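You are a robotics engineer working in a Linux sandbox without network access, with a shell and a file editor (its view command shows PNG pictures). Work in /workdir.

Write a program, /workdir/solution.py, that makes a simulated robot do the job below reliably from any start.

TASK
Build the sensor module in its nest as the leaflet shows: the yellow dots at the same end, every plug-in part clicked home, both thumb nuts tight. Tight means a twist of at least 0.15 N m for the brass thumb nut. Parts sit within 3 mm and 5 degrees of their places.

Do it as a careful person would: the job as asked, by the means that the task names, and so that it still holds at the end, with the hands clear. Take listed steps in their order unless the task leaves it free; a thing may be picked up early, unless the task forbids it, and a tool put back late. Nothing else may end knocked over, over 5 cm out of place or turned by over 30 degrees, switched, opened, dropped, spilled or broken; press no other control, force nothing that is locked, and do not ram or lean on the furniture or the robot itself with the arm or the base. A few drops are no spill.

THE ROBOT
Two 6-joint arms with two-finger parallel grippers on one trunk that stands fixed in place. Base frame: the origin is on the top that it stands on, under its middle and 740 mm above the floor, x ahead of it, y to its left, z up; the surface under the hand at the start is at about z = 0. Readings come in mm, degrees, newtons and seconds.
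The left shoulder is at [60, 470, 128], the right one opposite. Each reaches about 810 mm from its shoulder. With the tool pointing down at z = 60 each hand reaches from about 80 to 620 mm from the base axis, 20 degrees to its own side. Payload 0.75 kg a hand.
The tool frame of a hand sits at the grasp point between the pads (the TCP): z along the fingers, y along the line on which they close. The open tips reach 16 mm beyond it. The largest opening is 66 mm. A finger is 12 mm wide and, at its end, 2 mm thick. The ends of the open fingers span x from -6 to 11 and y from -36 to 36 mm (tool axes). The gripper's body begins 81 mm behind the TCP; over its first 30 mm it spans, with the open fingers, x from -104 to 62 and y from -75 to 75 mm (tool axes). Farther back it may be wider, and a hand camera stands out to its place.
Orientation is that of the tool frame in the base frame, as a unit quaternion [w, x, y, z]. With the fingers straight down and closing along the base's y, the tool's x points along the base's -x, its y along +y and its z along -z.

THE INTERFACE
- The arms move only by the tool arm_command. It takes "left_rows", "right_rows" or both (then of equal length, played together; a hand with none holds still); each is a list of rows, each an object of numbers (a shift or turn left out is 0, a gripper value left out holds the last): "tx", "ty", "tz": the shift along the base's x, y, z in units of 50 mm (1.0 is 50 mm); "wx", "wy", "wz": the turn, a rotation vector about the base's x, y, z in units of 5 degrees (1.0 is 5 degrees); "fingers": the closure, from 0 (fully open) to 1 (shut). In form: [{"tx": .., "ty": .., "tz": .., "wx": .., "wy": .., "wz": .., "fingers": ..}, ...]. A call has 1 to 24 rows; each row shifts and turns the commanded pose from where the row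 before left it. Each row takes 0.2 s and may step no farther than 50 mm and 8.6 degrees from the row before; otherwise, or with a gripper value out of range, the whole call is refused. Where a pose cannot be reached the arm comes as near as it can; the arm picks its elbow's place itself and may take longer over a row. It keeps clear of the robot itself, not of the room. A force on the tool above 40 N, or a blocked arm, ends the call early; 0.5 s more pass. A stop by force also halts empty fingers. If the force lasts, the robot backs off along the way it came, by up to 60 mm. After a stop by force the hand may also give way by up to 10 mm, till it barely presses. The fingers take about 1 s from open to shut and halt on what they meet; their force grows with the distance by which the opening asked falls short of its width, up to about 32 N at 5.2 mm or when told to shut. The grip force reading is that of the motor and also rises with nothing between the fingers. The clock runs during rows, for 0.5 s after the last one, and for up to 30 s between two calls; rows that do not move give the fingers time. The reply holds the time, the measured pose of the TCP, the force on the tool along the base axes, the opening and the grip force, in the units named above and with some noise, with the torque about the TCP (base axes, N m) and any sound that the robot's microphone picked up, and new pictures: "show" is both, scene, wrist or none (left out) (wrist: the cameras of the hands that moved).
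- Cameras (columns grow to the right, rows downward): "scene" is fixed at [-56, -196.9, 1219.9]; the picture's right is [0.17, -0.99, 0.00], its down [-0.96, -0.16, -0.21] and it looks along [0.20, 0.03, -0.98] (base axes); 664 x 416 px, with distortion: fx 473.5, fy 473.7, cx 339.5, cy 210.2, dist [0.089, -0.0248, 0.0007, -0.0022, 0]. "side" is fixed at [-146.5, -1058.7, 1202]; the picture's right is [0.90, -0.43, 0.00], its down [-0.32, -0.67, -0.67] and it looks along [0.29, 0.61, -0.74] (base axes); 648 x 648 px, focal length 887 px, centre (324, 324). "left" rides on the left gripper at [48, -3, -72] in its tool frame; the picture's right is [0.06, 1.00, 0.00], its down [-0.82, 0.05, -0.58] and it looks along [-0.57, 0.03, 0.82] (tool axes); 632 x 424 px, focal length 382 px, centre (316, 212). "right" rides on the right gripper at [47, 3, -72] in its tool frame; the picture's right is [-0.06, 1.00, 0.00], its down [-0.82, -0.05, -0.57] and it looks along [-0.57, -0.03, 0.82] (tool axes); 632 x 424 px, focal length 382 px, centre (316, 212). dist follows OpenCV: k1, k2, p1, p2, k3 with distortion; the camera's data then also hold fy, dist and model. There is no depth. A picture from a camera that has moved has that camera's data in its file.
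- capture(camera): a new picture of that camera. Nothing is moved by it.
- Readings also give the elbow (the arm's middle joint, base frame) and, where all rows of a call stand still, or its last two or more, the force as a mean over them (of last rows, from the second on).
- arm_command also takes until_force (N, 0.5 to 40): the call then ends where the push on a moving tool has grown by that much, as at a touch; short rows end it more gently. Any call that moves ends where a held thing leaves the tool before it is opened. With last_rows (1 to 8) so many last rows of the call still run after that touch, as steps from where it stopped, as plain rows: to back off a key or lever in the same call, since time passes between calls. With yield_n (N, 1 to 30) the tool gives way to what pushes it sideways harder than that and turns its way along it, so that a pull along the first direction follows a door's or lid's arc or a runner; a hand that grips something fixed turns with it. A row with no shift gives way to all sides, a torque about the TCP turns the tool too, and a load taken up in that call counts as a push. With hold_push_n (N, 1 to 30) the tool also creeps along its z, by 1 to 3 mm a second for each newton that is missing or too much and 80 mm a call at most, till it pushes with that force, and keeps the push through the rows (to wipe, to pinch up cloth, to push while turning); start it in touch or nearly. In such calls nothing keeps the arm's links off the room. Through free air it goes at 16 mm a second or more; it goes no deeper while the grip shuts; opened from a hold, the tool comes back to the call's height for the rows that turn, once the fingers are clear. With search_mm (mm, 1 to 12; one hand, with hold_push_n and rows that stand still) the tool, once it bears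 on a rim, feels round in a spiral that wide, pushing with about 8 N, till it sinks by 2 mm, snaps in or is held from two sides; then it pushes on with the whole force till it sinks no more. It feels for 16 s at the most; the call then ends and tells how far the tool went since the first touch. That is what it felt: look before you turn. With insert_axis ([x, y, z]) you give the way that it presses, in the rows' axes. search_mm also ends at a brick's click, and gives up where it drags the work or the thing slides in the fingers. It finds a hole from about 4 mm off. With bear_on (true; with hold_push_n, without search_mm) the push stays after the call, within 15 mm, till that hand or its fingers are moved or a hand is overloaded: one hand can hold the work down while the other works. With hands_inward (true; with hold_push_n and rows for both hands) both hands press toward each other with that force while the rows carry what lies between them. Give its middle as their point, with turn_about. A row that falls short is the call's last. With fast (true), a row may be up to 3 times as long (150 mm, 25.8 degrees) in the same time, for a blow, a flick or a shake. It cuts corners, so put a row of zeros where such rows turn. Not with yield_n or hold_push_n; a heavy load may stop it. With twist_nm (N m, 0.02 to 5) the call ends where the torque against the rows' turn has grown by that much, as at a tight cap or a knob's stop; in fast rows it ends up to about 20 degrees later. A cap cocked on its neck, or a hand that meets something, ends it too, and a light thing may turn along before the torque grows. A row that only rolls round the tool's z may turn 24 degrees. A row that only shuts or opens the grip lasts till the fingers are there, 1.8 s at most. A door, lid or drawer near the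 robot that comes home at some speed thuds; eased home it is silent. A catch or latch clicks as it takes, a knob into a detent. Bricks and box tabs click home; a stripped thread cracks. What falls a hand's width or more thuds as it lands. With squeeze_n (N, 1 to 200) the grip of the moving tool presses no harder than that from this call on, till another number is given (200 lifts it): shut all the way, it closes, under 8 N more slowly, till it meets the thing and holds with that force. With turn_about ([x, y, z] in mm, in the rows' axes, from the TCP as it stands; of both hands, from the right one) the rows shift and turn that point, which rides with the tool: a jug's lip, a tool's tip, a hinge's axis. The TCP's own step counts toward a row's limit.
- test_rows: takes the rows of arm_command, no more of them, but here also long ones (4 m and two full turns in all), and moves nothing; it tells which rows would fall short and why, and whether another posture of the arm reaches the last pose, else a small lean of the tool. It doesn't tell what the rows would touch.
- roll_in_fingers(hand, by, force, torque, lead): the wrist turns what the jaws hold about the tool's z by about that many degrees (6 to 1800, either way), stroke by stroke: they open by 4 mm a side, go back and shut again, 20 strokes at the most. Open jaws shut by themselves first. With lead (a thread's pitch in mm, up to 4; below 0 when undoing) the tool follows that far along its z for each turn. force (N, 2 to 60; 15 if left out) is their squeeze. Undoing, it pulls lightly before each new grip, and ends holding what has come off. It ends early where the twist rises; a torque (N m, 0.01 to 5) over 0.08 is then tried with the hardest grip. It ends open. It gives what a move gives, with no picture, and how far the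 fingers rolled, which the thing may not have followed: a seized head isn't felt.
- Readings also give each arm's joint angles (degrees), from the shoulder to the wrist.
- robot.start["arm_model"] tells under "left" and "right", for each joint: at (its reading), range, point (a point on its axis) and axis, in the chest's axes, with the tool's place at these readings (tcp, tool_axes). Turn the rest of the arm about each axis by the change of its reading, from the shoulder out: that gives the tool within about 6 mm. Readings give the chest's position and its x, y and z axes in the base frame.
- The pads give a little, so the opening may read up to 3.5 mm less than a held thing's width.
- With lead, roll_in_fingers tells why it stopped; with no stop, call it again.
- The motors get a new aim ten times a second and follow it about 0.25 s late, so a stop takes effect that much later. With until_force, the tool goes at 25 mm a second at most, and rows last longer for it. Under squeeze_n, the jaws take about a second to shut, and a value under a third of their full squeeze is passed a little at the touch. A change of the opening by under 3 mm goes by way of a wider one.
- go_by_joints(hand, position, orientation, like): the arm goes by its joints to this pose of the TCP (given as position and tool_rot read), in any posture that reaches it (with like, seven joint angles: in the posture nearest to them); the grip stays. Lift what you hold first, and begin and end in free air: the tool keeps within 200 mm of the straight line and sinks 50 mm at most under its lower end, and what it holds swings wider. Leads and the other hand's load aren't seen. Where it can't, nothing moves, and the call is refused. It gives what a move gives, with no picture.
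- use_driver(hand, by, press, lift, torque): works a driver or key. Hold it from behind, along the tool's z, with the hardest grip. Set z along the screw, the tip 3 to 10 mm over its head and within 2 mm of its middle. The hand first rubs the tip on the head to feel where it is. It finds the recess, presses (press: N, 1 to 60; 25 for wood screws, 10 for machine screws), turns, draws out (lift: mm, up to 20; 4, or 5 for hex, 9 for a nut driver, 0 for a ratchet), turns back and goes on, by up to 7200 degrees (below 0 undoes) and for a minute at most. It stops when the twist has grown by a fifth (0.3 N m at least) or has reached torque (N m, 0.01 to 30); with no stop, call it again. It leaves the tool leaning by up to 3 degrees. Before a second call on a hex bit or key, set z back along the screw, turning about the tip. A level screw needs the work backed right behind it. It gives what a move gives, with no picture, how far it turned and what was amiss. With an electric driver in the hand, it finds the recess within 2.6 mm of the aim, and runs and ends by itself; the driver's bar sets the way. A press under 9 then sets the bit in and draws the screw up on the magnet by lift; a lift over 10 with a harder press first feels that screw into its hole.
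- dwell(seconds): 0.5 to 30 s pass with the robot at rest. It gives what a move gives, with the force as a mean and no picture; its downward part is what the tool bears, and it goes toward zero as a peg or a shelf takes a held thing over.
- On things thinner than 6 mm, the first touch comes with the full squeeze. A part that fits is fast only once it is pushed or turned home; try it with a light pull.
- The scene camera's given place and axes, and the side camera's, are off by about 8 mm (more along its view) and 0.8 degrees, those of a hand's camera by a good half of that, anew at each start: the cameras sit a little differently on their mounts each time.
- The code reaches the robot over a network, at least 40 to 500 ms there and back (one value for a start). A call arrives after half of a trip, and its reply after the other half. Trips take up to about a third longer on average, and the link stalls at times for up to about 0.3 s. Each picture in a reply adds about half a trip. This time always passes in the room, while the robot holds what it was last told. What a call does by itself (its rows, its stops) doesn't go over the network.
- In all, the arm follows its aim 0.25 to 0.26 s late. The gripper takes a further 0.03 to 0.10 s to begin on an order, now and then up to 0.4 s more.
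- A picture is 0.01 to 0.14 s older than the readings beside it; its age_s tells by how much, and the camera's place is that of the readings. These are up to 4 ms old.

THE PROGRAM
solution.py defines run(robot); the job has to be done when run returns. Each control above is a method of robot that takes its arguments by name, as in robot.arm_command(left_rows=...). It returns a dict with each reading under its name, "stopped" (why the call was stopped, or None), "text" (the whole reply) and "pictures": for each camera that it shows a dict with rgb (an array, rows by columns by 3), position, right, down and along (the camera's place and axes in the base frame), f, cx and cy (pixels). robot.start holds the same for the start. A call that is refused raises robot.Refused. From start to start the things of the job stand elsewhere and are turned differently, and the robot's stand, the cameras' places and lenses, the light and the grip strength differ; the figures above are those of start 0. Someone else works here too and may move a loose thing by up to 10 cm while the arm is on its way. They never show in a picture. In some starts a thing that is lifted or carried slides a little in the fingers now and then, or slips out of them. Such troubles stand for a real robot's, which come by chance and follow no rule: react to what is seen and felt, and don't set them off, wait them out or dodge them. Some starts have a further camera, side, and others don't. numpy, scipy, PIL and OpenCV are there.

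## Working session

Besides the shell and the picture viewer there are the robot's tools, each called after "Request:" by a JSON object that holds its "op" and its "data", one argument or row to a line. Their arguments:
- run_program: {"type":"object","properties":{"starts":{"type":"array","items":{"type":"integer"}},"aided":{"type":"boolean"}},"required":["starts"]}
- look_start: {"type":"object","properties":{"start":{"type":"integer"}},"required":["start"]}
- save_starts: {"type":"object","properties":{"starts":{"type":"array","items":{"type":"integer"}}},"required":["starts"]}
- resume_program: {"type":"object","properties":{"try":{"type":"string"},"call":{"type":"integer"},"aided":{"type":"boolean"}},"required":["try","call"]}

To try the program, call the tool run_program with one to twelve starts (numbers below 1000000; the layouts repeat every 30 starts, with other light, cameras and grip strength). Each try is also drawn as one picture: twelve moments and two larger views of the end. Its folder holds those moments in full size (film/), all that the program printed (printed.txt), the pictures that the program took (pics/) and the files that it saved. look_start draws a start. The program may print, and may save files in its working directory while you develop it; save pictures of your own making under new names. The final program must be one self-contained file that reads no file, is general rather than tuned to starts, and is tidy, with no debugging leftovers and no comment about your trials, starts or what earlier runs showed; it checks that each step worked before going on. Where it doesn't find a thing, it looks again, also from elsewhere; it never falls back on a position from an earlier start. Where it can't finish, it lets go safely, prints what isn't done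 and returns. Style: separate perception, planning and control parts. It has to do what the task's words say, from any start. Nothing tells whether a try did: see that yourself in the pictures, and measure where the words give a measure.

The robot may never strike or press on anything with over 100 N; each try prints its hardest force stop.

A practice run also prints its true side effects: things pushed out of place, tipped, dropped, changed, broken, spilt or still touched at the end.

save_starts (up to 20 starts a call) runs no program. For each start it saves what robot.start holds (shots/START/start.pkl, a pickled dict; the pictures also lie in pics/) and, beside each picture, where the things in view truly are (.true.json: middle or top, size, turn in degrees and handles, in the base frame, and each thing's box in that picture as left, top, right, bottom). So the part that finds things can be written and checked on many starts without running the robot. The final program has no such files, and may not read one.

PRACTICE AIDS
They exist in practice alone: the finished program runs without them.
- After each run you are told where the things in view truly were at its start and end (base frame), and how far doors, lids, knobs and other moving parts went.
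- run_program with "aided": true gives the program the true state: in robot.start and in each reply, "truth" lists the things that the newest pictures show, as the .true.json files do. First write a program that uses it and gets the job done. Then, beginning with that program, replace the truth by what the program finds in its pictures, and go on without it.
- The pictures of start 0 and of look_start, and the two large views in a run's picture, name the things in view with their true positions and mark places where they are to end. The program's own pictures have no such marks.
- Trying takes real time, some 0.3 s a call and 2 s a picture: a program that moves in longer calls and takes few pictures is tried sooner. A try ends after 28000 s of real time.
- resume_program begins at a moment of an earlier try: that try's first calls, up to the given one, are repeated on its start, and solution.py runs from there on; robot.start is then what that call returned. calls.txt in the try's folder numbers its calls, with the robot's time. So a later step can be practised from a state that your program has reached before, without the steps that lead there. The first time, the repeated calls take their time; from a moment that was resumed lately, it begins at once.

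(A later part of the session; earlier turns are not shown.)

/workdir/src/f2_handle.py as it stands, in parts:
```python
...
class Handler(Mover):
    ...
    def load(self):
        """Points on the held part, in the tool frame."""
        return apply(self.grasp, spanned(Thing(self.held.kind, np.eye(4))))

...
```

Request:
{"op": "run_program", "data": {
  "starts": [122,152,182,212],
  "aided": true
}}

```text
start 122: the program ran to its end; ended at 583 s after 190 calls; force stops 0; side effects: none; picture: runs/040_start122/film.png
truly, at the start (base frame, mm): circuit board middle [47.0, -293.0, 5.0], turned 24.0 degrees; clear cover middle [374.0, -397.0, 28.0], turned -93.0 degrees; spacer middle [71.0, 68.0, 7.0], turned 140.0 degrees; spacer middle [239.0, 208.0, 16.0], turned 0.0 degrees; spacer middle [231.0, 113.0, 6.0], turned 3.0 degrees; spacer middle [166.0, 231.0, 7.0], turned 40.0 degrees; terminal plug middle [367.0, 289.0, 20.0], turned 148.0 degrees; blade fuse middle [331.0, 408.0, 5.0], turned -10.0 degrees; blade fuse middle [365.0, -1.0, 5.0], turned 73.0 degrees; relay middle [181.0, 383.0, 16.0], turned 19.0 degrees; red sensor card middle [240.0, 155.0, 25.0], turned -90.0 degrees; blue sensor card middle [300.0, 305.0, 25.0], turned -90.0 degrees; yellow sensor card middle [240.0, 255.0, 25.0], turned -90.0 degrees; terminal plug middle [355.0, 224.0, 20.0], turned -169.0 degrees; brass thumb nut middle [482.0, 275.0, 8.0], turned 168.0 degrees; brass thumb nut middle [394.0, 234.0, 16.0], turned 113.0 degrees
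truly, at the end (base frame, mm): circuit board middle [47.0, -293.0, 5.0], turned 24.0 degrees; clear cover middle [374.0, -397.0, 28.0], turned -93.0 degrees; spacer middle [71.0, 68.0, 7.0], turned 140.0 degrees; spacer middle [238.0, 193.0, 18.0], turned 8.0 degrees; spacer middle [239.0, 96.0, 6.0], turned 8.0 degrees; spacer middle [166.0, 231.0, 7.0], turned 40.0 degrees; terminal plug middle [356.0, 307.0, 20.0], turned 145.0 degrees; blade fuse middle [331.0, 408.0, 5.0], turned -10.0 degrees; blade fuse middle [365.0, -1.0, 5.0], turned 73.0 degrees; relay middle [181.0, 383.0, 16.0], turned 19.0 degrees; red sensor card middle [246.0, 140.0, 25.0], turned -82.0 degrees; blue sensor card middle [285.0, 298.0, 25.0], turned -82.0 degrees; yellow sensor card middle [232.0, 239.0, 25.0], turned -82.0 degrees; terminal plug middle [264.0, 251.0, 15.0], turned -168.0 degrees; brass thumb nut middle [482.0, 275.0, 8.0], turned 168.0 degrees; brass thumb nut middle [379.0, 256.0, 16.0], turned 106.0 degrees
spacer: the spacer doesn't come loose
spacer: the spacer doesn't come loose
spacer: the spacer is wedged, and there is no room to hold the tray down
spacer: the spacer is wedged, and there is no room to hold the tray down
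spacer: the spacer is wedged, and there is no room to hold the tray down
spacer: the spacer is wedged, and there is no room to hold the tray down
spacer: the spacer is wedged, and there is no room to hold the tray down
spacer: the spacer is wedged, and there is no room to hold the tray down
SKIP spacer skip

start 152: the program ran to its end; ended at 398 s after 155 calls; force stops 0; side effects: none; picture: runs/040_start152/film.png
truly, at the start (base frame, mm): circuit board middle [47.0, -293.0, 5.0], turned 24.0 degrees; clear cover middle [374.0, -397.0, 28.0], turned -93.0 degrees; spacer middle [71.0, 68.0, 7.0], turned 140.0 degrees; spacer middle [239.0, 208.0, 16.0], turned 0.0 degrees; spacer middle [231.0, 113.0, 6.0], turned 3.0 degrees; spacer middle [166.0, 231.0, 7.0], turned 40.0 degrees; terminal plug middle [367.0, 289.0, 20.0], turned 148.0 degrees; blade fuse middle [331.0, 408.0, 5.0], turned -10.0 degrees; blade fuse middle [365.0, -1.0, 5.0], turned 73.0 degrees; relay middle [181.0, 383.0, 16.0], turned 19.0 degrees; red sensor card middle [240.0, 155.0, 25.0], turned -90.0 degrees; blue sensor card middle [300.0, 305.0, 25.0], turned -90.0 degrees; yellow sensor card middle [240.0, 255.0, 25.0], turned -90.0 degrees; terminal plug middle [355.0, 224.0, 20.0], turned -169.0 degrees; brass thumb nut middle [482.0, 275.0, 8.0], turned 168.0 degrees; brass thumb nut middle [394.0, 234.0, 16.0], turned 113.0 degrees
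truly, at the end (base frame, mm): circuit board middle [47.0, -293.0, 5.0], turned 24.0 degrees; clear cover middle [374.0, -397.0, 28.0], turned -93.0 degrees; spacer middle [71.0, 68.0, 7.0], turned 140.0 degrees; spacer middle [237.0, 205.0, 18.0], turned 2.0 degrees; spacer middle [255.0, -17.0, 35.0], turned 80.0 degrees; spacer middle [166.0, 231.0, 7.0], turned 40.0 degrees; terminal plug middle [360.0, 296.0, 20.0], turned 140.0 degrees; blade fuse middle [331.0, 408.0, 5.0], turned -10.0 degrees; blade fuse middle [365.0, -1.0, 5.0], turned 73.0 degrees; relay middle [181.0, 383.0, 16.0], turned 19.0 degrees; red sensor card middle [239.0, 151.0, 25.0], turned -88.0 degrees; blue sensor card middle [294.0, 303.0, 25.0], turned -88.0 degrees; yellow sensor card middle [236.0, 251.0, 25.0], turned -88.0 degrees; terminal plug middle [343.0, 235.0, 20.0], turned -174.0 degrees; brass thumb nut middle [482.0, 275.0, 8.0], turned 168.0 degrees; brass thumb nut middle [383.0, 242.0, 16.0], turned 108.0 degrees
spacer: the spacer doesn't come loose

start 182: the program ran to its end; ended at 242 s after 92 calls; force stops 0; side effects: none; picture: runs/040_start182/film.png
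truly, at the start (base frame, mm): circuit board middle [47.0, -293.0, 5.0], turned 24.0 degrees; clear cover middle [374.0, -398.0, 28.0], turned -93.0 degrees; spacer middle [71.0, 68.0, 7.0], turned 140.0 degrees; spacer middle [239.0, 208.0, 16.0], turned 0.0 degrees; spacer middle [231.0, 113.0, 6.0], turned 3.0 degrees; spacer middle [166.0, 231.0, 7.0], turned 40.0 degrees; terminal plug middle [367.0, 289.0, 20.0], turned 148.0 degrees; blade fuse middle [331.0, 408.0, 5.0], turned -10.0 degrees; blade fuse middle [365.0, -1.0, 5.0], turned 73.0 degrees; relay middle [181.0, 383.0, 16.0], turned 19.0 degrees; red sensor card middle [240.0, 155.0, 25.0], turned -90.0 degrees; blue sensor card middle [300.0, 305.0, 25.0], turned -90.0 degrees; yellow sensor card middle [240.0, 255.0, 25.0], turned -90.0 degrees; terminal plug middle [355.0, 224.0, 20.0], turned -169.0 degrees; brass thumb nut middle [482.0, 275.0, 8.0], turned 168.0 degrees; brass thumb nut middle [394.0, 234.0, 16.0], turned 113.0 degrees
truly, at the end (base frame, mm): circuit board middle [47.0, -293.0, 5.0], turned 24.0 degrees; clear cover middle [374.0, -398.0, 28.0], turned -93.0 degrees; spacer middle [71.0, 68.0, 7.0], turned 140.0 degrees; spacer middle [256.0, -18.0, 35.0], turned -147.0 degrees; spacer middle [232.0, 110.0, 6.0], turned 0.0 degrees; spacer middle [166.0, 231.0, 7.0], turned 40.0 degrees; terminal plug middle [368.0, 288.0, 20.0], turned 148.0 degrees; blade fuse middle [331.0, 408.0, 5.0], turned -10.0 degrees; blade fuse middle [365.0, -1.0, 5.0], turned 73.0 degrees; relay middle [181.0, 383.0, 16.0], turned 19.0 degrees; red sensor card middle [240.0, 152.0, 25.0], turned -90.0 degrees; blue sensor card middle [300.0, 303.0, 25.0], turned -90.0 degrees; yellow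 sensor card middle [241.0, 252.0, 25.0], turned -90.0 degrees; terminal plug middle [355.0, 223.0, 20.0], turned -168.0 degrees; brass thumb nut middle [482.0, 275.0, 8.0], turned 168.0 degrees; brass thumb nut middle [395.0, 233.0, 16.0], turned 112.0 degrees

start 212: the program ran to its end; ended at 269 s after 104 calls; force stops 0; side effects: none; picture: runs/040_start212/film.png
truly, at the start (base frame, mm): circuit board middle [47.0, -293.0, 5.0], turned 24.0 degrees; clear cover middle [374.0, -397.0, 28.0], turned -93.0 degrees; spacer middle [71.0, 68.0, 7.0], turned 140.0 degrees; spacer middle [239.0, 208.0, 16.0], turned 0.0 degrees; spacer middle [231.0, 113.0, 6.0], turned 3.0 degrees; spacer middle [166.0, 231.0, 7.0], turned 40.0 degrees; terminal plug middle [367.0, 289.0, 20.0], turned 148.0 degrees; blade fuse middle [331.0, 408.0, 5.0], turned -10.0 degrees; blade fuse middle [365.0, -1.0, 5.0], turned 73.0 degrees; relay middle [181.0, 383.0, 16.0], turned 19.0 degrees; red sensor card middle [240.0, 155.0, 25.0], turned -90.0 degrees; blue sensor card middle [300.0, 305.0, 25.0], turned -90.0 degrees; yellow sensor card middle [240.0, 255.0, 25.0], turned -90.0 degrees; terminal plug middle [355.0, 224.0, 20.0], turned -169.0 degrees; brass thumb nut middle [482.0, 275.0, 8.0], turned 168.0 degrees; brass thumb nut middle [394.0, 234.0, 16.0], turned 113.0 degrees
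truly, at the end (base frame, mm): circuit board middle [47.0, -293.0, 5.0], turned 24.0 degrees; clear cover middle [374.0, -397.0, 28.0], turned -93.0 degrees; spacer middle [71.0, 68.0, 7.0], turned 140.0 degrees; spacer middle [255.0, -17.0, 35.0], turned -134.0 degrees; spacer middle [232.0, 109.0, 6.0], turned 1.0 degrees; spacer middle [166.0, 231.0, 7.0], turned 40.0 degrees; terminal plug middle [369.0, 288.0, 20.0], turned 148.0 degrees; blade fuse middle [331.0, 408.0, 5.0], turned -10.0 degrees; blade fuse middle [365.0, -1.0, 5.0], turned 73.0 degrees; relay middle [181.0, 383.0, 16.0], turned 19.0 degrees; red sensor card middle [241.0, 152.0, 25.0], turned -89.0 degrees; blue sensor card middle [300.0, 302.0, 25.0], turned -89.0 degrees; yellow sensor card middle [241.0, 252.0, 25.0], turned -89.0 degrees; terminal plug middle [356.0, 224.0, 20.0], turned -168.0 degrees; brass thumb nut middle [482.0, 275.0, 8.0], turned 168.0 degrees; brass thumb nut middle [395.0, 233.0, 16.0], turned 113.0 degrees
```

```bash
cd /workdir; for s in 152 182; do echo "== $s"; grep -v "miss\|follow\|TRUE \[2[34].\.0, 1[45]" runs/040_start$s/log.txt | sed -n '/=====/,$p' | cut -c1-130 | awk '/PULL/{p=$0;getline;print p,$0;next} /r22/{next} {print}' | head -$([ $s = 152 ] && echo 110 || echo 50); done
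```

```text
== 152
===== spacer t72 cpu15 real86 rss305
#29 t81.4 arm_co l r7  [208.  192.6 152.4] w 66.0 F [  6. -14.   4.]  
  fit inspect tray sup0.65 n568 [-0.8 -0.2 -0.2 -0.2  0.2  0.1] v001_inspect_tray.jpg
  inspected spacer ('[237.4 205.4   8. ] tilt0.0 yaw-0.0', 0.11) was [237. 206.  15.] v002_inspect_spacer.jpg
  TRUE [239.0, 208.0, 16.0] tilt 1 yaw 0.0 [9.0, 23.0]
#30 t88.6 arm_co l r11  [279.8 577.9 295.9] w 66.0 F [ -0.  -1. -10.]  
#31 t94.3 arm_co r r24  [313.5 166.2 152.5] w 0.0 F [ -9. -19.  -2.]  
#32 t95.6 arm_co r r3  [316.1 166.9  36.8] w 0.0 F [2. 3. 5.]  
#33 t96.8 arm_co r r2  [316.  166.2  27.5] w 0.0 F [2. 4. 6.]  
#34 t98.0 arm_co r r2  [313.7 166.6  27.7] w 0.0 F [-5. -8. -3.]  
#35 t99.7 arm_co r r5  [312.7 166.   25.8] w 0.0 F [13. 24. 15.]  
#36 t103.3 arm_co l r14  [239.4 215.1  49.9] w 26.0 F [ 2. -3.  6.]  
  fit refit spacer sup0.84 n54 [ 1.2 -0.3  0.4 -0.  -0.  -0. ] v003_refit_spacer.jpg
#37 t104.7 arm_co l r2  [240.4 214.6  44.9] w 26.0 F [ 2. -2.  7.]  
#38 t105.9 arm_co l r2  [240.3 214.8  30.1] w 26.0 F [ 2. -3.  7.]  
#39 t107.2 arm_co l r1  [240.3 214.7  29.7] w 10.7 F [ 3. -3.  5.]  
  PULL -7 [240.4 211.   32.3] [5.0, 9.7, 18.7]   TRUE [238.0, 206.0, 17.0] tilt 1 yaw 0.0 [9.0, 24.0]
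  PULL -9 [240.1 210.1  33.1] [3.5, 6.0, 20.1]   TRUE [238.0, 206.0, 17.0] tilt 1 yaw 1.0 [10.0, 24.0]
  PULL -11 [239.8 209.6  34. ] [2.3, 4.2, 19.1]   TRUE [238.0, 205.0, 18.0] tilt 2 yaw 1.0 [10.0, 25.0]
  PULL -11 [239.9 209.2  35. ] [1.7, 1.5, 19.2]   TRUE [238.0, 205.0, 18.0] tilt 3 yaw 1.0 [11.0, 25.0]
  PULL -13 [239.8 209.1  36.1] [0.2, -0.7, 19.9]   TRUE [237.0, 204.0, 19.0] tilt 5 yaw 1.0 [11.0, 26.0]
#45 t135.1 arm_co l r2  [239.2 212.3  34.4] w 10.7 F [ 4. -4.  0.]  
#46 t136.7 arm_co l r1  [239.  212.8  34.2] w 25.9 F [-5.  4. -2.]  
#47 t138.4 arm_co l r4  [239.5 213.   60.9] w 25.9 F [ -3.  -0. -11.]  
#48 t140.9 arm_co l r8  [241.  212.   50.3] w 25.9 F [ 2. -3.  7.]  
  fit refit spacer sup0.91 n74 [-1.  -1.4  0.8  4.1  0.7 -0.8] v004_refit_spacer.jpg
#49 t142.3 arm_co l r2  [240.  211.5  45.2] w 25.9 F [-9. 10. -2.]  
#50 t143.4 arm_co l r2  [239.4 210.6  45.3] w 25.9 F [-6.  8. -2.]  
#51 t144.6 arm_co l r2  [239.3 208.2  33.5] w 25.9 F [ 3. -2.  6.]  
#52 t145.8 arm_co l r2  [239.3 210.1  31.1] w 25.9 F [ 4. -2.  5.]  
#53 t147.0 arm_co l r1  [239.  210.2  30.7] w 10.8 F [1. 2. 7.]  
  PULL -7 [239.6 207.7  34.3] [-0.4, -3.0, 19.1]   TRUE [237.0, 204.0, 19.0] tilt 6 yaw 1.0 [11.0, 26.0]
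  PULL -9 [239.3 207.5  35.7] [-0.5, -3.5, 21.5]   TRUE [237.0, 204.0, 19.0] tilt 5 yaw 1.0 [11.0, 26.0]
  PULL -11 [239.7 207.   37.7] [-0.7, -3.2, 20.8]   TRUE [237.0, 203.0, 19.0] tilt 2 yaw 1.0 [11.0, 26.0]
#57 t164.2 arm_co l r2  [239.5 210.2  36.2] w 10.7 F [-1.  4.  1.]  
#58 t165.8 arm_co l r1  [239.6 210.6  36.1] w 25.7 F [ 3. -1.  1.]  
#59 t167.4 arm_co l r4  [240.4 212.   63. ] w 25.7 F [ -1.   1. -11.]  
#60 t169.9 arm_co l r8  [241.7 210.7  59.2] w 25.7 F [ 3. -2.  7.]  
  fit refit spacer sup0.90 n64 [-0.7 -1.   0.4  4.5  0.2 -1. ] v005_refit_spacer.jpg
#61 t171.3 arm_co l r2  [240.1 210.   53.1] w 25.7 F [-8. 11. -2.]  
#62 t172.4 arm_co l r2  [240.5 209.2  53.1] w 25.7 F [-8. 11. -2.]  
#63 t173.6 arm_co l r2  [239.3 207.1  33.7] w 25.7 F [ 3. -3.  6.]  
#64 t174.8 arm_co l r2  [239.9 208.2  32.6] w 25.7 F [ 6. -8.  3.]  
#65 t175.9 arm_co l r1  [239.4 209.   32.3] w 10.8 F [ 2. -3.  0.]  
  PULL -7 [239.6 206.7  35.3] [-0.6, -2.0, 21.1]   TRUE [237.0, 204.0, 19.0] tilt 6 yaw 1.0 [11.0, 26.0]
  PULL -9 [239.8 207.1  37.1] [-1.7, -5.0, 21.9]   TRUE [237.0, 203.0, 19.0] tilt 5 yaw 2.0 [11.0, 26.0]
  PULL -11 [239.8 207.9  38.3] [-1.1, -4.4, 22.9]   TRUE [237.0, 203.0, 19.0] tilt 6 yaw 2.0 [11.0, 26.0]
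#69 t193.1 arm_co l r2  [240.1 210.9  36.9] w 10.7 F [ 3. -1.  3.]  
#70 t194.7 arm_co l r1  [240.5 211.2  36.8] w 25.7 F [ 2. -0.  2.]  
#71 t196.3 arm_co l r4  [241.5 212.4  63.2] w 25.7 F [ -2.   2. -10.]  
#72 t198.8 arm_co l r8  [242.1 209.2  64.8] w 25.7 F [ 2. -2.  7.]  
  fit refit spacer sup0.60 n78 [-1.  -2.9 -0.1  0.5  0.  -1.8] v006_refit_spacer.jpg
#73 t200.1 arm_co l r2  [242.3 208.   59.1] w 25.7 F [-4.  7.  1.]  
#74 t201.3 arm_co l r2  [240.7 208.5  58.5] w 25.7 F [-7.  9. -1.]  
#75 t202.6 arm_co l r2  [239.5 207.   33. ] w 25.7 F [ 3. -2.  7.]  
#76 t203.7 arm_co l r2  [239.2 207.2  32.2] w 25.7 F [-3.  2.  3.]  
#77 t204.9 arm_co l r1  [239.1 207.6  31.9] w 10.8 F [-4.  3.  3.]  
  PULL -7 [239.3 205.9  35.5] [-0.2, -3.0, 20.9]   TRUE [237.0, 204.0, 19.0] tilt 6 yaw 2.0 [11.0, 26.0]
  PULL -9 [239.3 206.1  37. ] [-1.0, -3.5, 22.1]   TRUE [237.0, 204.0, 19.0] tilt 6 yaw 2.0 [11.0, 27.0]
#80 t216.8 arm_co l r2  [239.5 208.9  35.6] w 10.7 F [ 0. -1. -3.]  
#81 t217.9 arm_co l r1  [240.1 209.4  35.5] w 25.9 F [ 0. -0. -2.]  
#82 t219.5 arm_co l r4  [241.9 210.3  62.2] w 25.9 F [ -2.   1. -10.]  
#83 t222.0 arm_co l r8  [242.2 208.9  69.6] w 25.9 F [ 3. -3.  8.]  
  fit refit spacer sup0.57 n76 [-0.3 -0.9 -0.1  0.4  0.  -1.8] v007_refit_spacer.jpg
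#84 t223.4 arm_co l r2  [241.7 208.6  64. ] w 25.9 F [ 3. -1.  7.]  
#85 t224.6 arm_co l r2  [240.3 208.8  61.9] w 25.9 F [-8. 11. -2.]  
#86 t225.7 arm_co l r2  [239.  207.2  32. ] w 25.9 F [ 3. -2.  6.]  
#87 t226.9 arm_co l r2  [238.8 207.   31.7] w 25.9 F [-1. -2. -4.]  
#88 t228.2 arm_co l r1  [238.8 207.1  32. ] w 10.8 F [-1. -0.  0.]  
  PULL -7 [239.3 204.7  35.7] [0.6, -2.7, 20.9]   TRUE [237.0, 204.0, 19.0] tilt 4 yaw 2.0 [11.0, 26.0]
  PULL -9 [239.4 205.   36.5] [-0.5, -3.3, 20.5]   TRUE [237.0, 204.0, 19.0] tilt 5 yaw 2.0 [11.0, 26.0]
  PULL -11 [239.6 205.4  38.4] [-0.7, -4.0, 22.0]   TRUE [237.0, 203.0, 19.0] tilt 6 yaw 2.0 [11.0, 26.0]
#92 t245.5 arm_co l r2  [240.  208.1  37.1] w 10.7 F [-1.  0.  1.]  
#93 t246.7 arm_co l r1  [240.1 207.   37.6] w 25.9 F [ 1. -2.  1.]  
#94 t248.2 arm_co l r4  [241.2 209.   63.9] w 25.9 F [ -3.   0. -11.]  
#95 t249.5 arm_co l r1  [241.2 209.2  64.6] w 33.9 F [-2.  0. -9.]  
#96 t252.9 arm_co l r13  [278.7 578.3 297.2] w 33.9 F [-1. -2. -9.]  
#97 t258.6 arm_co r r24  [ 384.8 -456.8  278.3] w 0.0 F [14.  1.  6.]  
#98 t260.4 arm_co r r5  [ 288.5 -572.6  302.6] w 0.0 F [12. -4.  7.]  
SETBACK the spacer doesn't come loose
#99 t262.0 arm_co l r1  [277.7 579.6 300.2] w 41.9 F [-2. -3. -3.]  
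#100 t265.0 arm_co l r11  [224.5 232.1 180.4] w 65.9 F [ 2. -1.  7.]  
  fit inspect tray sup0.75 n413 [-3.2 -1.7  0.2 -0.   0.   2.2] v008_inspect_tray.jpg
  fit inspect spacer sup0.21 n41 [-1.4  0.8 -0.9 -6.2 -6.  -0.2] v009_inspect_spacer.jpg
  inspected spacer None was [238. 200.  41.] v010_inspect_spacer.jpg
  TRUE [237.0, 203.0, 19.0] tilt 6 yaw 2.0 [11.0, 26.0]
#101 t267.4 arm_co l r4  [191.1 282.8 284.8] w 65.9 F [ 0. -1. -9.]  
#102 t271.0 arm_co l r12  [321.2 250.4 287. ] w 65.9 F [-11.   9. -12.]  
#103 t276.7 arm_co l r23  [160.  151.2 287.7] w 65.9 F [  5. -12.   7.]  
#104 t278.8 arm_co l r5  [211.2  79.4 145.4] w 65.9 F [ 0. -3.  7.]  
  fit inspect tray sup0.58 n702 [-0.6 -1.3 -1.  -0.2  0.1  0.2] v011_inspect_tray.jpg
  inspected spacer ('[230.   95.9   6. ] tilt90.0 yaw-88.2', 0.13) was [230. 103.   6.] v012_inspect_spacer.jpg
  TRUE [232.0, 107.0, 6.0] tilt 90 yaw 2.0 [-2.0, 14.0]
  plan left 0 90 [ 87.5 -94.1   6. ] tilt90.0 yaw120.0 cost2.5+0.0 open26,26 tilt0,0 cpu3.6
#105 t285.7 arm_co l r9  [230.3 106.6  37.7] w 25.9 F [ 2. -4.  6.]  
  fit refit spacer sup0.64 n85 [ 1.   0.1  0.2 -0.  -0.   0.3] v013_refit_spacer.jpg
#106 t287.1 arm_co l r2  [232.3 107.   31.2] w 25.9 F [ 1. -3.  6.]  
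#107 t288.4 arm_co l r2  [231.8 107.9  15.9] w 25.9 F [ 1. -0. 10.]  
#108 t289.6 arm_co l r2  [231.8 107.9  15.9] w 25.9 F [-7. 15.  1.]  
#109 t290.9 arm_co l r1  [232.  107.2  15.7] w 11.1 F [-4.  7.  3.]  
#110 t292.9 arm_co l r5  [230.7 108.2  43.4] w 11.1 F [-1.  3. -8.]  
  fit hand spacer sup0.41 n104 [-0.  -0.1 -0.1 -0.   0.   0.1] v014_hand_spacer.jpg
#111 t299.3 arm_co l r24  [ 87.9 -92.3 100.7] w 11.1 F [ 0. -9.  6.]  
#112 t300.6 arm_co l r3  [ 87.8 -88.4  37.7] w 11.1 F [ 1. -7.  5.]  
#113 t302.5 arm_co l r2  [ 87.  -87.6  18.7] w 11.1 F [ 1. -9.  6.]  
#114 t303.7 arm_co l r2  [ 87.1 -87.1  16.4] w 11.1 F [-0. 16.  1.]  
#115 t304.9 arm_co l r2  [ 87.1 -89.3  18.9] w 11.1 F [-2. 29. -2.]  
#116 t306.0 arm_co l r2  [ 87.2 -91.2  15.6] w 11.1 F [ 0. -5.  8.]  
#117 t307.6 arm_co l r1  [ 87.2 -90.7  15.8] w 26.0 F [-0. 15. -2.]  
#118 t309.6 arm_co l r6  [ 86.9 -89.3  42.8] w 26.0 F [-0.  5. -9.]  
== 182
===== spacer t71 cpu16 real84 rss305
#29 t80.4 arm_co l r7  [206.2 192.  153.9] w 65.9 F [  6. -13.   3.]  
  fit inspect tray sup0.59 n577 [-0.9  2.  -1.  -0.2  0.2  0.4] v001_inspect_tray.jpg
  inspected spacer ('[236.  206.6   8. ] tilt0.0 yaw-0.0', 0.1) was [235. 206.  15.] v002_inspect_spacer.jpg
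  TRUE [239.0, 208.0, 16.0] tilt 1 yaw 0.0 [9.0, 23.0]
#30 t87.2 arm_co l r11  [281.3 579.  298.7] w 65.9 F [ 0.  0. -9.]  
#31 t92.8 arm_co r r24  [311.  167.  152.1] w 0.0 F [ -6. -11.  -1.]  
#32 t94.0 arm_co r r3  [313.6 167.3  35.9] w 0.0 F [2. 3. 5.]  
#33 t95.1 arm_co r r2  [315.  166.7  26.2] w 0.0 F [2. 4. 5.]  
#34 t96.1 arm_co r r2  [315.7 167.   26.8] w 0.0 F [ 2.  4. -8.]  
#35 t97.8 arm_co r r5  [315.1 165.5  26. ] w 0.0 F [ 8. 14. 17.]  
#36 t103.3 arm_co l r24  [302.  277.6 153.3] w 25.9 F [ 10. -10.   4.]  
#37 t106.0 arm_co l r10  [231.1 210.2  54.6] w 25.9 F [ 2. -2.  9.]  
  fit refit spacer sup0.83 n61 [ 1.4 -0.3  0.3  0.   0.  -0. ] v003_refit_spacer.jpg
#38 t107.2 arm_co l r2  [232.2 209.5  48.2] w 25.9 F [-0. -3.  8.]  
#39 t108.2 arm_co l r2  [232.8 210.1  46. ] w 25.9 F [ 0. -3.  8.]  
#40 t109.3 arm_co l r2  [233.1 208.7  32.4] w 25.9 F [-0. -4.  7.]  
#41 t110.3 arm_co l r2  [233.4 210.2  31.7] w 25.9 F [  7. -11.  -4.]  
#42 t111.4 arm_co l r1  [232.5 209.5  31.7] w 10.4 F [ 5. -9. -1.]  
  PULL -7 [231.3 210.   31.8] [4.6, 8.2, 18.1]   TRUE [239.0, 208.0, 16.0] tilt 1 yaw 0.0 [9.0, 24.0]
  PULL -9 [231.2 209.7  32.1] [4.4, 7.2, 18.6]   TRUE [239.0, 207.0, 17.0] tilt 1 yaw 0.0 [10.0, 24.0]
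  PULL -11 [231.5 209.3  32.6] [3.2, 4.3, 20.0]   TRUE [239.0, 207.0, 17.0] tilt 2 yaw 0.0 [10.0, 24.0]
  PULL -11 [231.8 209.3  33.2] [3.4, 4.1, 18.8]   TRUE [239.0, 207.0, 18.0] tilt 2 yaw 0.0 [10.0, 25.0]
  PULL -13 [231.8 209.   33.8] [2.0, 1.9, 20.3]   TRUE [239.0, 206.0, 18.0] tilt 3 yaw 0.0 [11.0, 26.0]
  PULL -13 [232.2 208.8  34.9] [1.5, 1.2, 19.2]   TRUE [239.0, 206.0, 19.0] tilt 5 yaw 0.0 [11.0, 26.0]
  PULL -15 [233.  207.9  37.1] [2.0, 1.1, 20.8]   TRUE [240.0, 206.0, 19.0] tilt 4 yaw 0.0 [12.0, 26.0]
#50 t148.7 arm_co l r2  [234.  207.3  37.5] w 10.8 F [-1. -2. -2.]  
#51 t149.7 arm_co l r1  [233.7 207.3  37.5] w 25.9 F [ 0. -1. -2.]  
#52 t151.2 arm_co l r4  [232.1 208.4  64.5] w 25.9 F [  0.   1. -11.]  
#53 t153.5 arm_co l r8  [234.7 205.3  56.1] w 25.9 F [ 1. -3.  8.]  
  fit refit spacer sup0.88 n68 [-0.3 -0.  -0.1  0.1  0.1 -0. ] v004_refit_spacer.jpg
#54 t154.7 arm_co l r2  [234.6 205.7  50.1] w 25.9 F [ 1. -3.  7.]  
#55 t155.8 arm_co l r2  [233.8 207.8  47.7] w 25.9 F [ 1. -4.  7.]  
#56 t156.8 arm_co l r2  [233.4 207.6  33.3] w 25.9 F [ 0. -3.  7.]  
#57 t157.9 arm_co l r2  [233.  208.1  31.6] w 25.9 F [-3. 10.  1.]  
#58 t159.2 arm_co l r1  [233.2 207.9  31.8] w 10.8 F [-5. 10.  4.]  
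  PULL -7 [232.2 207.9  32.8] [0.8, -1.7, 19.4]   TRUE [239.0, 206.0, 19.0] tilt 6 yaw 1.0 [11.0, 27.0]
  PULL -9 [235.3 205.7  38.1] [1.1, 0.2, 20.8]   TRUE [240.0, 205.0, 24.0] tilt 14 yaw 5.0 [16.0, 33.0]
  PULL -11 [237.2 202.   47.9] [1.9, -0.1, 20.4]   TRUE [243.0, 201.0, 34.0] tilt 15 yaw 4.0 [25.0, 43.0]
#62 t176.2 arm_co l r4  [238.4 202.7  77.1] w 10.4 F [ -2.   1. -11.]  
  fit hand spacer sup0.35 n103 [-0.5 -0.1  0.5 -0.1  0.1  0. ] v005_hand_spacer.jpg
#63 t182.3 arm_co l r24  [335.3 495.9 244. ] w 10.4 F [-10.  -1. -10.]  
#64 t184.6 arm_co l r8  [279.4 580.  300.8] w 10.4 F [ -8.  -4. -11.]  
#65 t190.2 arm_co r r24  [ 385.7 -461.6  275.9] w 0.0 F [15.  0.  7.]  
#66 t191.8 arm_co r r5  [ 287.1 -574.8  299.3] w 0.0 F [11. -4.  6.]  
  plan left 0 20 [ 84. -88.   0.] tilt0.0 yaw0.0 cost1.9+0.6 open26,26 tilt20,20 cpu1.1
#67 t198.5 arm_co l r24  [133.4 -74.7 130.8] w 10.4 F [-5. 30. -7.]  
#68 t200.4 arm_co l r6  [ 91.1 -86.7  37.5] w 10.4 F [ 2. -8.  6.]  
#69 t201.5 arm_co l r2  [ 90.8 -87.2  20.7] w 10.4 F [ 1. -3.  7.]  
#70 t202.6 arm_co l r2  [ 90.7 -87.1  20.7] w 10.4 F [-1. 16.  2.]  
```

```bash
cd /workdir; for s in 152 122 212; do echo "== $s"; grep "r22\|PULL\|TRUE \[23[6-9].0, \(19\|20\)\|r1  .* w 1[01]\|SETB\|refit" runs/040_start$s/log.txt | cut -c1-100 | awk '/r22/{r=$0;getline;p=$0;getline;print substr(r,index(r,"[")),substr(p,1,11),substr(p,index(p,"] [")+2),$0;next} {print}' | head -48; done
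```

```text
== 152
[ 316.8 -174.8  215.8] w 66.0 F [11. 13.  6.]     TRUE [239  TRUE [239.0, 208.0, 16.0] tilt 1 yaw 0.0 [9.0, 23.0]   fit refit spacer sup0.84 n54 [ 1.2 -0.3  0.4 -0.  -0.  -0. ] v003_refit_spacer.jpg
#39 t107.2 arm_co l r1  [240.3 214.7  29.7] w 10.7 F [ 3. -3.  5.]  
[239.7 213.7  30.4] w 10.7 F [ -0.  -1. -18.]     PULL -7 [ [5.0, 9.7, 18.7]   TRUE [238.0, 206.0, 17.0] tilt 1 yaw 0.0 [9.0, 24.0]
[239.3 212.9  31.1] w 10.7 F [  1.  -1. -20.]     PULL -9 [ [3.5, 6.0, 20.1]   TRUE [238.0, 206.0, 17.0] tilt 1 yaw 1.0 [10.0, 24.0]
[239.1 212.4  32. ] w 10.7 F [  0.  -1. -23.]     PULL -11  [2.3, 4.2, 19.1]   TRUE [238.0, 205.0, 18.0] tilt 2 yaw 1.0 [10.0, 25.0]
[239.2 212.   33. ] w 10.7 F [  0.  -0. -21.]     PULL -11  [1.7, 1.5, 19.2]   TRUE [238.0, 205.0, 18.0] tilt 3 yaw 1.0 [11.0, 25.0]
[239.1 211.9  34.1] w 10.7 F [  4.  -0. -22.]     PULL -13  [0.2, -0.7, 19.9]   TRUE [237.0, 204.0, 19.0] tilt 5 yaw 1.0 [11.0, 26.0]
  fit refit spacer sup0.91 n74 [-1.  -1.4  0.8  4.1  0.7 -0.8] v004_refit_spacer.jpg
#53 t147.0 arm_co l r1  [239.  210.2  30.7] w 10.8 F [1. 2. 7.]  
[239.4 210.4  32.5] w 10.8 F [  2.   5. -10.]     PULL -7 [ [-0.4, -3.0, 19.1]   TRUE [237.0, 204.0, 19.0] tilt 6 yaw 1.0 [11.0, 26.0]
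[239.1 210.2  33.9] w 10.7 F [ 9.  1. -9.]     PULL -9 [ [-0.5, -3.5, 21.5]   TRUE [237.0, 204.0, 19.0] tilt 5 yaw 1.0 [11.0, 26.0]
[239.5 209.7  35.9] w 10.8 F [  2.   9. -13.]     PULL -11  [-0.7, -3.2, 20.8]   TRUE [237.0, 203.0, 19.0] tilt 2 yaw 1.0 [11.0, 26.0]
  fit refit spacer sup0.90 n64 [-0.7 -1.   0.4  4.5  0.2 -1. ] v005_refit_spacer.jpg
#65 t175.9 arm_co l r1  [239.4 209.   32.3] w 10.8 F [ 2. -3.  0.]  
[239.8 209.3  33.7] w 10.8 F [  4.  -1. -12.]     PULL -7 [ [-0.6, -2.0, 21.1]   TRUE [237.0, 204.0, 19.0] tilt 6 yaw 1.0 [11.0, 26.0]
[240.  209.7  35.5] w 10.7 F [  5.   4. -10.]     PULL -9 [ [-1.7, -5.0, 21.9]   TRUE [237.0, 203.0, 19.0] tilt 5 yaw 2.0 [11.0, 26.0]
[240.  210.5  36.7] w 10.7 F [  6.   3. -12.]     PULL -11  [-1.1, -4.4, 22.9]   TRUE [237.0, 203.0, 19.0] tilt 6 yaw 2.0 [11.0, 26.0]
  fit refit spacer sup0.60 n78 [-1.  -2.9 -0.1  0.5  0.  -1.8] v006_refit_spacer.jpg
#77 t204.9 arm_co l r1  [239.1 207.6  31.9] w 10.8 F [-4.  3.  3.]  
[239.6 208.5  33.9] w 10.8 F [ -2.   4. -13.]     PULL -7 [ [-0.2, -3.0, 20.9]   TRUE [237.0, 204.0, 19.0] tilt 6 yaw 2.0 [11.0, 26.0]
[239.5 208.7  35.4] w 10.7 F [ 5.  1. -8.]     PULL -9 [ [-1.0, -3.5, 22.1]   TRUE [237.0, 204.0, 19.0] tilt 6 yaw 2.0 [11.0, 27.0]
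  fit refit spacer sup0.57 n76 [-0.3 -0.9 -0.1  0.4  0.  -1.8] v007_refit_spacer.jpg
#88 t228.2 arm_co l r1  [238.8 207.1  32. ] w 10.8 F [-1. -0.  0.]  
[239.6 207.3  34.1] w 10.8 F [-3.  8. -5.]     PULL -7 [ [0.6, -2.7, 20.9]   TRUE [237.0, 204.0, 19.0] tilt 4 yaw 2.0 [11.0, 26.0]
[239.6 207.6  34.9] w 10.7 F [ 6.  0. -7.]     PULL -9 [ [-0.5, -3.3, 20.5]   TRUE [237.0, 204.0, 19.0] tilt 5 yaw 2.0 [11.0, 26.0]
[239.9 208.   36.8] w 10.7 F [ -3.   9. -13.]     PULL -11  [-0.7, -4.0, 22.0]   TRUE [237.0, 203.0, 19.0] tilt 6 yaw 2.0 [11.0, 26.0]
SETBACK the spacer doesn't come loose
  TRUE [237.0, 203.0, 19.0] tilt 6 yaw 2.0 [11.0, 26.0]
  fit refit spacer sup0.64 n85 [ 1.   0.1  0.2 -0.  -0.   0.3] v013_refit_spacer.jpg
#109 t290.9 arm_co l r1  [232.  107.2  15.7] w 11.1 F [-4.  7.  3.]  
  fit refit spacer sup0.70 n97 [ 2.1 -2.9 -0.2 -0.  -0.  -0.7] v015_refit_spacer.jpg
#126 t331.0 arm_co r r1  [ 96.7 -96.4  16.9] w 11.1 F [-1. -0.  5.]  
  fit refit spacer sup0.66 n84 [-1.1  1.9  0.2 -0.   0.  -0. ] v017_refit_spacer.jpg
#142 t369.6 arm_co l r1  [ 79.9 -86.   19.9] w 10.9 F [  0. -18.   0.]  
#151 t386.4 arm_co l r1  [255.1 -22.4  47.9] w 10.9 F [  2. -10.  12.]  
[280.4 578.4 297.6] w 65.9 F [12.  5.  8.]   #155 t397.8 155 t397.8 arm_co l r22  [280.4 578.4 297.6] w 65.9 F [12.  5.  8.]   #155 t397.8 arm_co l r22  [280.4 578.4 297.6] w 65.9 F [12.  5.  8.]  
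== 122
[ 312.2 -177.4  216. ] w 66.0 F [10. 14.  5.]     TRUE [239  TRUE [239.0, 208.0, 16.0] tilt 1 yaw 0.0 [9.0, 23.0]   fit refit spacer sup0.82 n59 [ 1.7 -0.7  0.6 -0.  -0.  -0. ] v003_refit_spacer.jpg
#39 t113.1 arm_co l r1  [239.6 214.5  30.5] w 10.6 F [ 3. -5.  7.]  
[239.5 213.9  30.7] w 10.6 F [  4.  -2. -19.]     PULL -7 [ [3.0, 6.8, 20.1]   TRUE [238.0, 207.0, 16.0] tilt 1 yaw 0.0 [9.0, 24.0]
[239.3 213.   31.7] w 10.6 F [ -2.   2. -21.]     PULL -9 [ [4.7, 5.2, 20.0]   TRUE [238.0, 207.0, 17.0] tilt 1 yaw 0.0 [10.0, 24.0]
[239.3 212.7  32.4] w 10.6 F [ -1.   3. -21.]     PULL -11  [-1.8, -5.3, 22.5]   TRUE [238.0, 206.0, 18.0] tilt 2 yaw 1.0 [11.0, 25.0]
[239.  212.5  32.7] w 10.6 F [  5.   0. -20.]     PULL -11  [-1.6, -4.8, 21.8]   TRUE [238.0, 206.0, 18.0] tilt 3 yaw 1.0 [11.0, 26.0]
[239.  212.3  33.9] w 10.6 F [  5.   4. -16.]     PULL -13  [-1.1, -6.2, 22.2]   TRUE [238.0, 205.0, 19.0] tilt 2 yaw 1.0 [11.0, 26.0]
[239.  212.4  34.5] w 10.6 F [  4.   4. -18.]     PULL -13  [-1.7, -5.8, 23.6]   TRUE [238.0, 205.0, 19.0] tilt 5 yaw 1.0 [11.0, 26.0]
  fit refit spacer sup0.87 n78 [-0.7 -1.3  0.1  0.3  0.  -1. ] v004_refit_spacer.jpg
#54 t161.3 arm_co l r1  [238.5 211.5  30.2] w 10.6 F [ 6. -6. -0.]  
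[238.6 211.6  31.5] w 10.6 F [ 0.  6. -7.]     PULL -7 [ [-0.1, -4.5, 22.5]   TRUE [237.0, 205.0, 19.0] tilt 3 yaw 1.0 [11.0, 26.0]
[239.1 211.2  32.3] w 11.2 F [  2.   3. -24.]     PULL -9 [ [-4.2, -6.6, 25.4]   TRUE [238.0, 204.0, 19.0] tilt 1 yaw 2.0 [12.0, 26.0]
[238.9 211.2  33.1] w 10.6 F [  3.   8. -15.]     PULL -11  [-1.6, -6.3, 23.2]   TRUE [238.0, 204.0, 19.0] tilt 5 yaw 2.0 [11.0, 26.0]
[238.7 211.7  34.4] w 10.6 F [  4.   8. -12.]     PULL -11  [-1.9, -6.8, 23.9]   TRUE [237.0, 204.0, 19.0] tilt 5 yaw 2.0 [11.0, 26.0]
  fit refit spacer sup0.89 n74 [-0.2 -0.9  0.3  5.4 -2.4 -0.6] v005_refit_spacer.jpg
#67 t198.9 arm_co l r1  [238.7 211.2  31.1] w 10.6 F [-5.  4.  4.]  
[238.7 211.5  31.9] w 10.6 F [ -0.   5. -11.]     PULL -7 [ [-1.8, -4.6, 23.1]   TRUE [237.0, 205.0, 19.0] tilt 4 yaw 2.0 [11.0, 26.0]
[238.6 211.6  32.6] w 10.6 F [ 6.  2. -9.]     PULL -9 [ [-1.4, -4.2, 23.0]   TRUE [237.0, 204.0, 19.0] tilt 2 yaw 2.0 [12.0, 26.0]
[238.7 212.   34. ] w 10.6 F [ -1.  11. -15.]     PULL -11  [-2.0, -5.9, 22.2]   TRUE [237.0, 204.0, 19.0] tilt 5 yaw 2.0 [11.0, 26.0]
[239.  212.3  34.9] w 10.6 F [  5.   4. -11.]     PULL -11  [-1.9, -4.8, 23.2]   TRUE [237.0, 203.0, 19.0] tilt 5 yaw 3.0 [11.0, 26.0]
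  fit refit spacer sup0.63 n81 [-0.9 -2.7 -0.4  0.3 -0.1 -0.5] v006_refit_spacer.jpg
#79 t234.3 arm_co l r1  [238.5 210.2  30.9] w 10.6 F [ 3. -2. 10.]  
[238.5 210.5  31.6] w 10.6 F [  1.   1. -13.]     PULL -7 [ [-1.9, -5.1, 22.3]   TRUE [237.0, 204.0, 19.0] tilt 5 yaw 3.0 [11.0, 26.0]
[238.7 211.   32.7] w 10.6 F [  1.   7. -12.]     PULL -9 [ [-1.7, -5.3, 23.0]   TRUE [237.0, 203.0, 19.0] tilt 4 yaw 3.0 [11.0, 26.0]
[238.6 211.3  33.2] w 10.6 F [ 7.  1. -8.]     PULL -11  [-1.7, -6.2, 23.8]   TRUE [237.0, 203.0, 19.0] tilt 4 yaw 3.0 [11.0, 26.0]
[238.7 211.6  34. ] w 10.6 F [-4. 17.  0.]     PULL -11  [-2.3, -6.9, 23.9]   TRUE [237.0, 203.0, 19.0] tilt 5 yaw 3.0 [11.0, 26.0]
[239.4 210.8  35. ] w 10.6 F [  1.   9. -14.]     PULL -13  [-5.5, -12.3, 23.0]   TRUE [237.0, 201.0, 19.0] tilt 4 yaw 4.0 [11.0, 26.0]
  fit refit spacer sup0.59 n82 [-1.1 -3.3 -0.1  0.5 -0.2  0.8] v007_refit_spacer.jpg
#93 t276.5 arm_co l r1  [238.5 207.   31.1] w 10.6 F [ 1. -1.  6.]  
[238.6 207.8  32.3] w 10.6 F [  1.   5. -12.]     PULL -7 [ [-1.3, -5.5, 22.3]   TRUE [237.0, 201.0, 19.0] tilt 2 yaw 4.0 [12.0, 26.0]
[238.8 207.6  33.2] w 10.9 F [  1.   6. -11.]     PULL -9 [ [-2.5, -7.8, 22.8]   TRUE [237.0, 201.0, 19.0] tilt 0 yaw 4.0 [12.0, 26.0]
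[238.8 208.3  33.8] w 10.6 F [  6.   2. -11.]     PULL -11  [-1.9, -6.1, 23.0]   TRUE [237.0, 201.0, 19.0] tilt 5 yaw 4.0 [11.0, 26.0]
[239.2 208.5  34.6] w 10.6 F [  1.  10. -12.]     PULL -11  [-1.6, -7.4, 24.0]   TRUE [237.0, 200.0, 19.0] tilt 4 yaw 5.0 [11.0, 26.0]
SETBACK the spacer doesn't come loose
  TRUE [238.0, 200.0, 18.0] tilt 5 yaw 5.0 [11.0, 26.0]
  fit refit spacer sup0.70 n59 [ 0.7 -0.1  0.8 -0.  -0.  -0. ] v010_refit_spacer.jpg
#118 t349.7 arm_co l r1  [236.2 206.1  29.1] w 10.9 F [-6.  9.  1.]  
[236.3 205.6  30.4] w 10.9 F [  0.   3. -10.]     PULL -7 [ [0.8, 1.8, 18.3]   TRUE [237.0, 199.0, 19.0] tilt 1 yaw 5.0 [11.0, 26.0]
[236.2 206.1  31.2] w 10.9 F [  7.  -3. -10.]     PULL -9 [ [0.8, 1.8, 18.1]   TRUE [237.0, 199.0, 19.0] tilt 5 yaw 5.0 [11.0, 26.0]
[236.3 206.   31.9] w 10.9 F [ -2.   8. -14.]     PULL -11  [-0.2, -1.4, 21.4]   TRUE [237.0, 198.0, 19.0] tilt 4 yaw 5.0 [11.0, 26.0]
[236.1 205.8  32.9] w 10.9 F [ -0.   8. -10.]     PULL -11  [0.8, -1.6, 21.4]   TRUE [237.0, 197.0, 19.0] tilt 3 yaw 6.0 [11.0, 26.0]
  fit refit spacer sup0.92 n78 [ 0.1 -2.4  1.1  3.4 -0.2 -1.1] v011_refit_spacer.jpg
#131 t387.1 arm_co l r1  [236.5 202.1  31.1] w 10.9 F [  9. -10.   0.]  
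[236.3 202.1  31.9] w 10.9 F [ 1.  4. -8.]     PULL -7 [ [0.4, -2.6, 20.6]   TRUE [237.0, 197.0, 19.0] tilt 1 yaw 6.0 [12.0, 26.0]
[236.5 202.2  32.8] w 10.9 F [ 1.  4. -8.]     PULL -9 [ [-0.2, -3.6, 19.5]   TRUE [237.0, 197.0, 19.0] tilt 5 yaw 6.0 [11.0, 26.0]
[236.3 202.6  33.7] w 10.9 F [ -1.   9. -12.]     PULL -11  [-0.9, -4.1, 21.7]   TRUE [237.0, 197.0, 19.0] tilt 5 yaw 6.0 [11.0, 26.0]
[236.7 202.8  34.4] w 10.9 F [ 2.  6. -8.]     PULL -11  [-0.5, -5.2, 21.3]   TRUE [237.0, 196.0, 19.0] tilt 4 yaw 6.0 [11.0, 26.0]
[236.8 202.8  35.6] w 11.6 F [  1.   7. -24.]     PULL -13  [-3.9, -12.8, 25.6]   TRUE [238.0, 195.0, 19.0] tilt 1 yaw 6.0 [12.0, 26.0]
== 212
  TRUE [239.0, 208.0, 16.0] tilt 1 yaw 0.0 [9.0, 23.0]
  fit refit spacer sup0.87 n61 [ 0.3 -0.7  0.3 -0.   0.1 -0. ] v003_refit_spacer.jpg
#41 t107.5 arm_co l r1  [232.4 209.2  31.3] w 10.8 F [-1. -1.  6.]  
[232.4 208.9  31.7] w 10.8 F [ -2.  -0. -15.]     PULL -7 [ [4.5, 7.7, 19.1]   TRUE [239.0, 207.0, 16.0] tilt 1 yaw 0.0 [9.0, 23.0]
[232.9 208.4  32.2] w 10.8 F [ -3.   2. -17.]     PULL -9 [ [3.6, 5.8, 19.8]   TRUE [239.0, 207.0, 17.0] tilt 1 yaw 0.0 [10.0, 24.0]
[233.1 208.   32.6] w 10.8 F [ -3.  -1. -17.]     PULL -11  [3.4, 4.4, 19.5]   TRUE [239.0, 207.0, 17.0] tilt 2 yaw 0.0 [10.0, 24.0]
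[233.  208.   33.2] w 10.8 F [ -2.  -3. -19.]     PULL -11  [2.5, 4.0, 19.8]   TRUE [239.0, 206.0, 18.0] tilt 2 yaw 0.0 [10.0, 25.0]
[233.2 207.8  33.8] w 10.8 F [ -1.  -4. -20.]     PULL -13  [2.2, 2.3, 20.2]   TRUE [239.0, 206.0, 18.0] tilt 3 yaw 0.0 [11.0, 26.0]
[233.7 207.4  34.7] w 10.8 F [ -6.   3. -16.]     PULL -13  [2.1, 0.5, 19.7] #48 t143.7 arm_co l r22  [234.2 207.   36.8] w 10.8 F [ -3.   0. -13.]  
  PULL -15 [233.  208.   36.6] [1.8, 2.2, 19.6]
  fit refit spacer sup0.87 n72 [ 0.1  0.3 -0.4  0.2  0.2  0.1] v004_refit_spacer.jpg
#56 t154.1 arm_co l r1  [234.1 206.7  31.3] w 10.8 F [ 0. -3.  6.]  
[234.4 206.6  31.8] w 10.8 F [ -5.   6. -16.]     PULL -7 [ [1.5, -0.4, 20.5] #58 t164.4 arm_co l r22  [234.6 206.4  32.1] w 10.8 F [  1.  -4. -11.]  
  PULL -9 [233.4 207.4  31.9] [2.2, 0.8, 20.8]
[234.8 206.4  32.6] w 10.8 F [ -2.   3. -17.]     PULL -11  [1.7, -1.3, 21.9] #60 t174.6 arm_co l r22  [235.1 206.   33.7] w 11.1 F [ -6.   6. -14.]  
  PULL -11 [233.9 207.   33.5] [0.6, -2.2, 20.8]
[236.4 205.   35.7] w 11.1 F [ -2.   3. -15.]     PULL -13  [0.8, -1.5, 20.3]   fit refit spacer sup0.91 n72 [-4.3 -3.5  0.4  1.6  6.  -0.1] v005_refit_spacer.jpg
#71 t192.3 arm_co l r1  [231.9 200.7  32.5] w 10.8 F [ 5. -8.  0.]  
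[235.1 195.8  39.2] w 10.8 F [ 1.  0. -8.]     PULL -7 [ [1.3, -1.4, 21.6] #73 t202.6 arm_co l r22  [234.8 196.7  45.7] w 10.8 F [ 3. -5. -7.]  
  PULL -9 [233.1 197.1  45.7] [2.0, -0.7, 21.3]
  fit refit spacer sup0.76 n88 [-1.1  0.6 -0.  -0.  -0.1 -0. ] v007_refit_spacer.jpg
#91 t244.6 arm_co l r1  [ 86.2 -91.4  17.3] w 10.8 F [  1. -10.   0.]  
#100 t258.4 arm_co l r1  [255.5 -21.6  45.3] w 10.8 F [  3. -10.  12.]  
[280.5 579.3 301.1] w 65.6 F [11.  5.  8.]   #104 t268.8 104 t268.8 arm_co l r22  [280.5 579.3 301.1] w 65.6 F [11.  5.  8.]   #104 t268.8 arm_co l r22  [280.5 579.3 301.1] w 65.6 F [11.  5.  8.]  
```

```bash
cd /workdir; cat mont.py | head -20; ls runs/040_start152/v00*; python3 - <<'P'
import pickle,cv2,numpy as np
ims=[]
for run,ns in (('152',(39,44,53,56,65)),('182',(42,49,58,59,60))):
    row=[]
    for n in ns:
        o=pickle.load(open(f'/workdir/runs/040_start{run}/shots/{n}.pkl','rb'))
        im=cv2.imdecode(o['pictures']['left']['rgb'],1)[...,::-1]
        c=im[110:270,230:390][::-1,::-1]
        row.append(cv2.resize(np.ascontiguousarray(c),None,fx=2,fy=2,interpolation=cv2.INTER_CUBIC))
    ims.append(np.hstack(row))
cv2.imwrite('/tmp/w.png',np.vstack(ims))
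P
```

```text
import sys,cv2,numpy as np,os
def mont(files,out,cols=2,scale=1.0):
    ims=[cv2.imread(f) if isinstance(f,str) else f for f in files]
    ims=[cv2.resize(i,None,fx=scale,fy=scale,interpolation=cv2.INTER_AREA if scale<1 else cv2.INTER_CUBIC) for i in ims]
    H=max(i.shape[0] for i in ims);W=max(i.shape[1] for i in ims)
    rows=(len(ims)+cols-1)//cols
    c=np.zeros((H*rows,W*cols,3),np.uint8)
    for j,im in enumerate(ims):
        y,x=(j//cols)*H,(j%cols)*W
        c[y:y+im.shape[0],x:x+im.shape[1]]=im
        if isinstance(files[j],str): cv2.putText(c,os.path.basename(files[j])[:-4],(x+4,y+14),0,0.45,(0,255,255),1)
    cv2.imwrite(out,c)
if __name__=='__main__':
    mont(sys.argv[4:],sys.argv[1],int(sys.argv[2]),float(sys.argv[3]))
runs/040_start152/v001_inspect_tray.jpg
runs/040_start152/v002_inspect_spacer.jpg
runs/040_start152/v003_refit_spacer.jpg
runs/040_start152/v004_refit_spacer.jpg
runs/040_start152/v005_refit_spacer.jpg
runs/040_start152/v006_refit_spacer.jpg
runs/040_start152/v007_refit_spacer.jpg
runs/040_start152/v008_inspect_tray.jpg
runs/040_start152/v009_inspect_spacer.jpg
```

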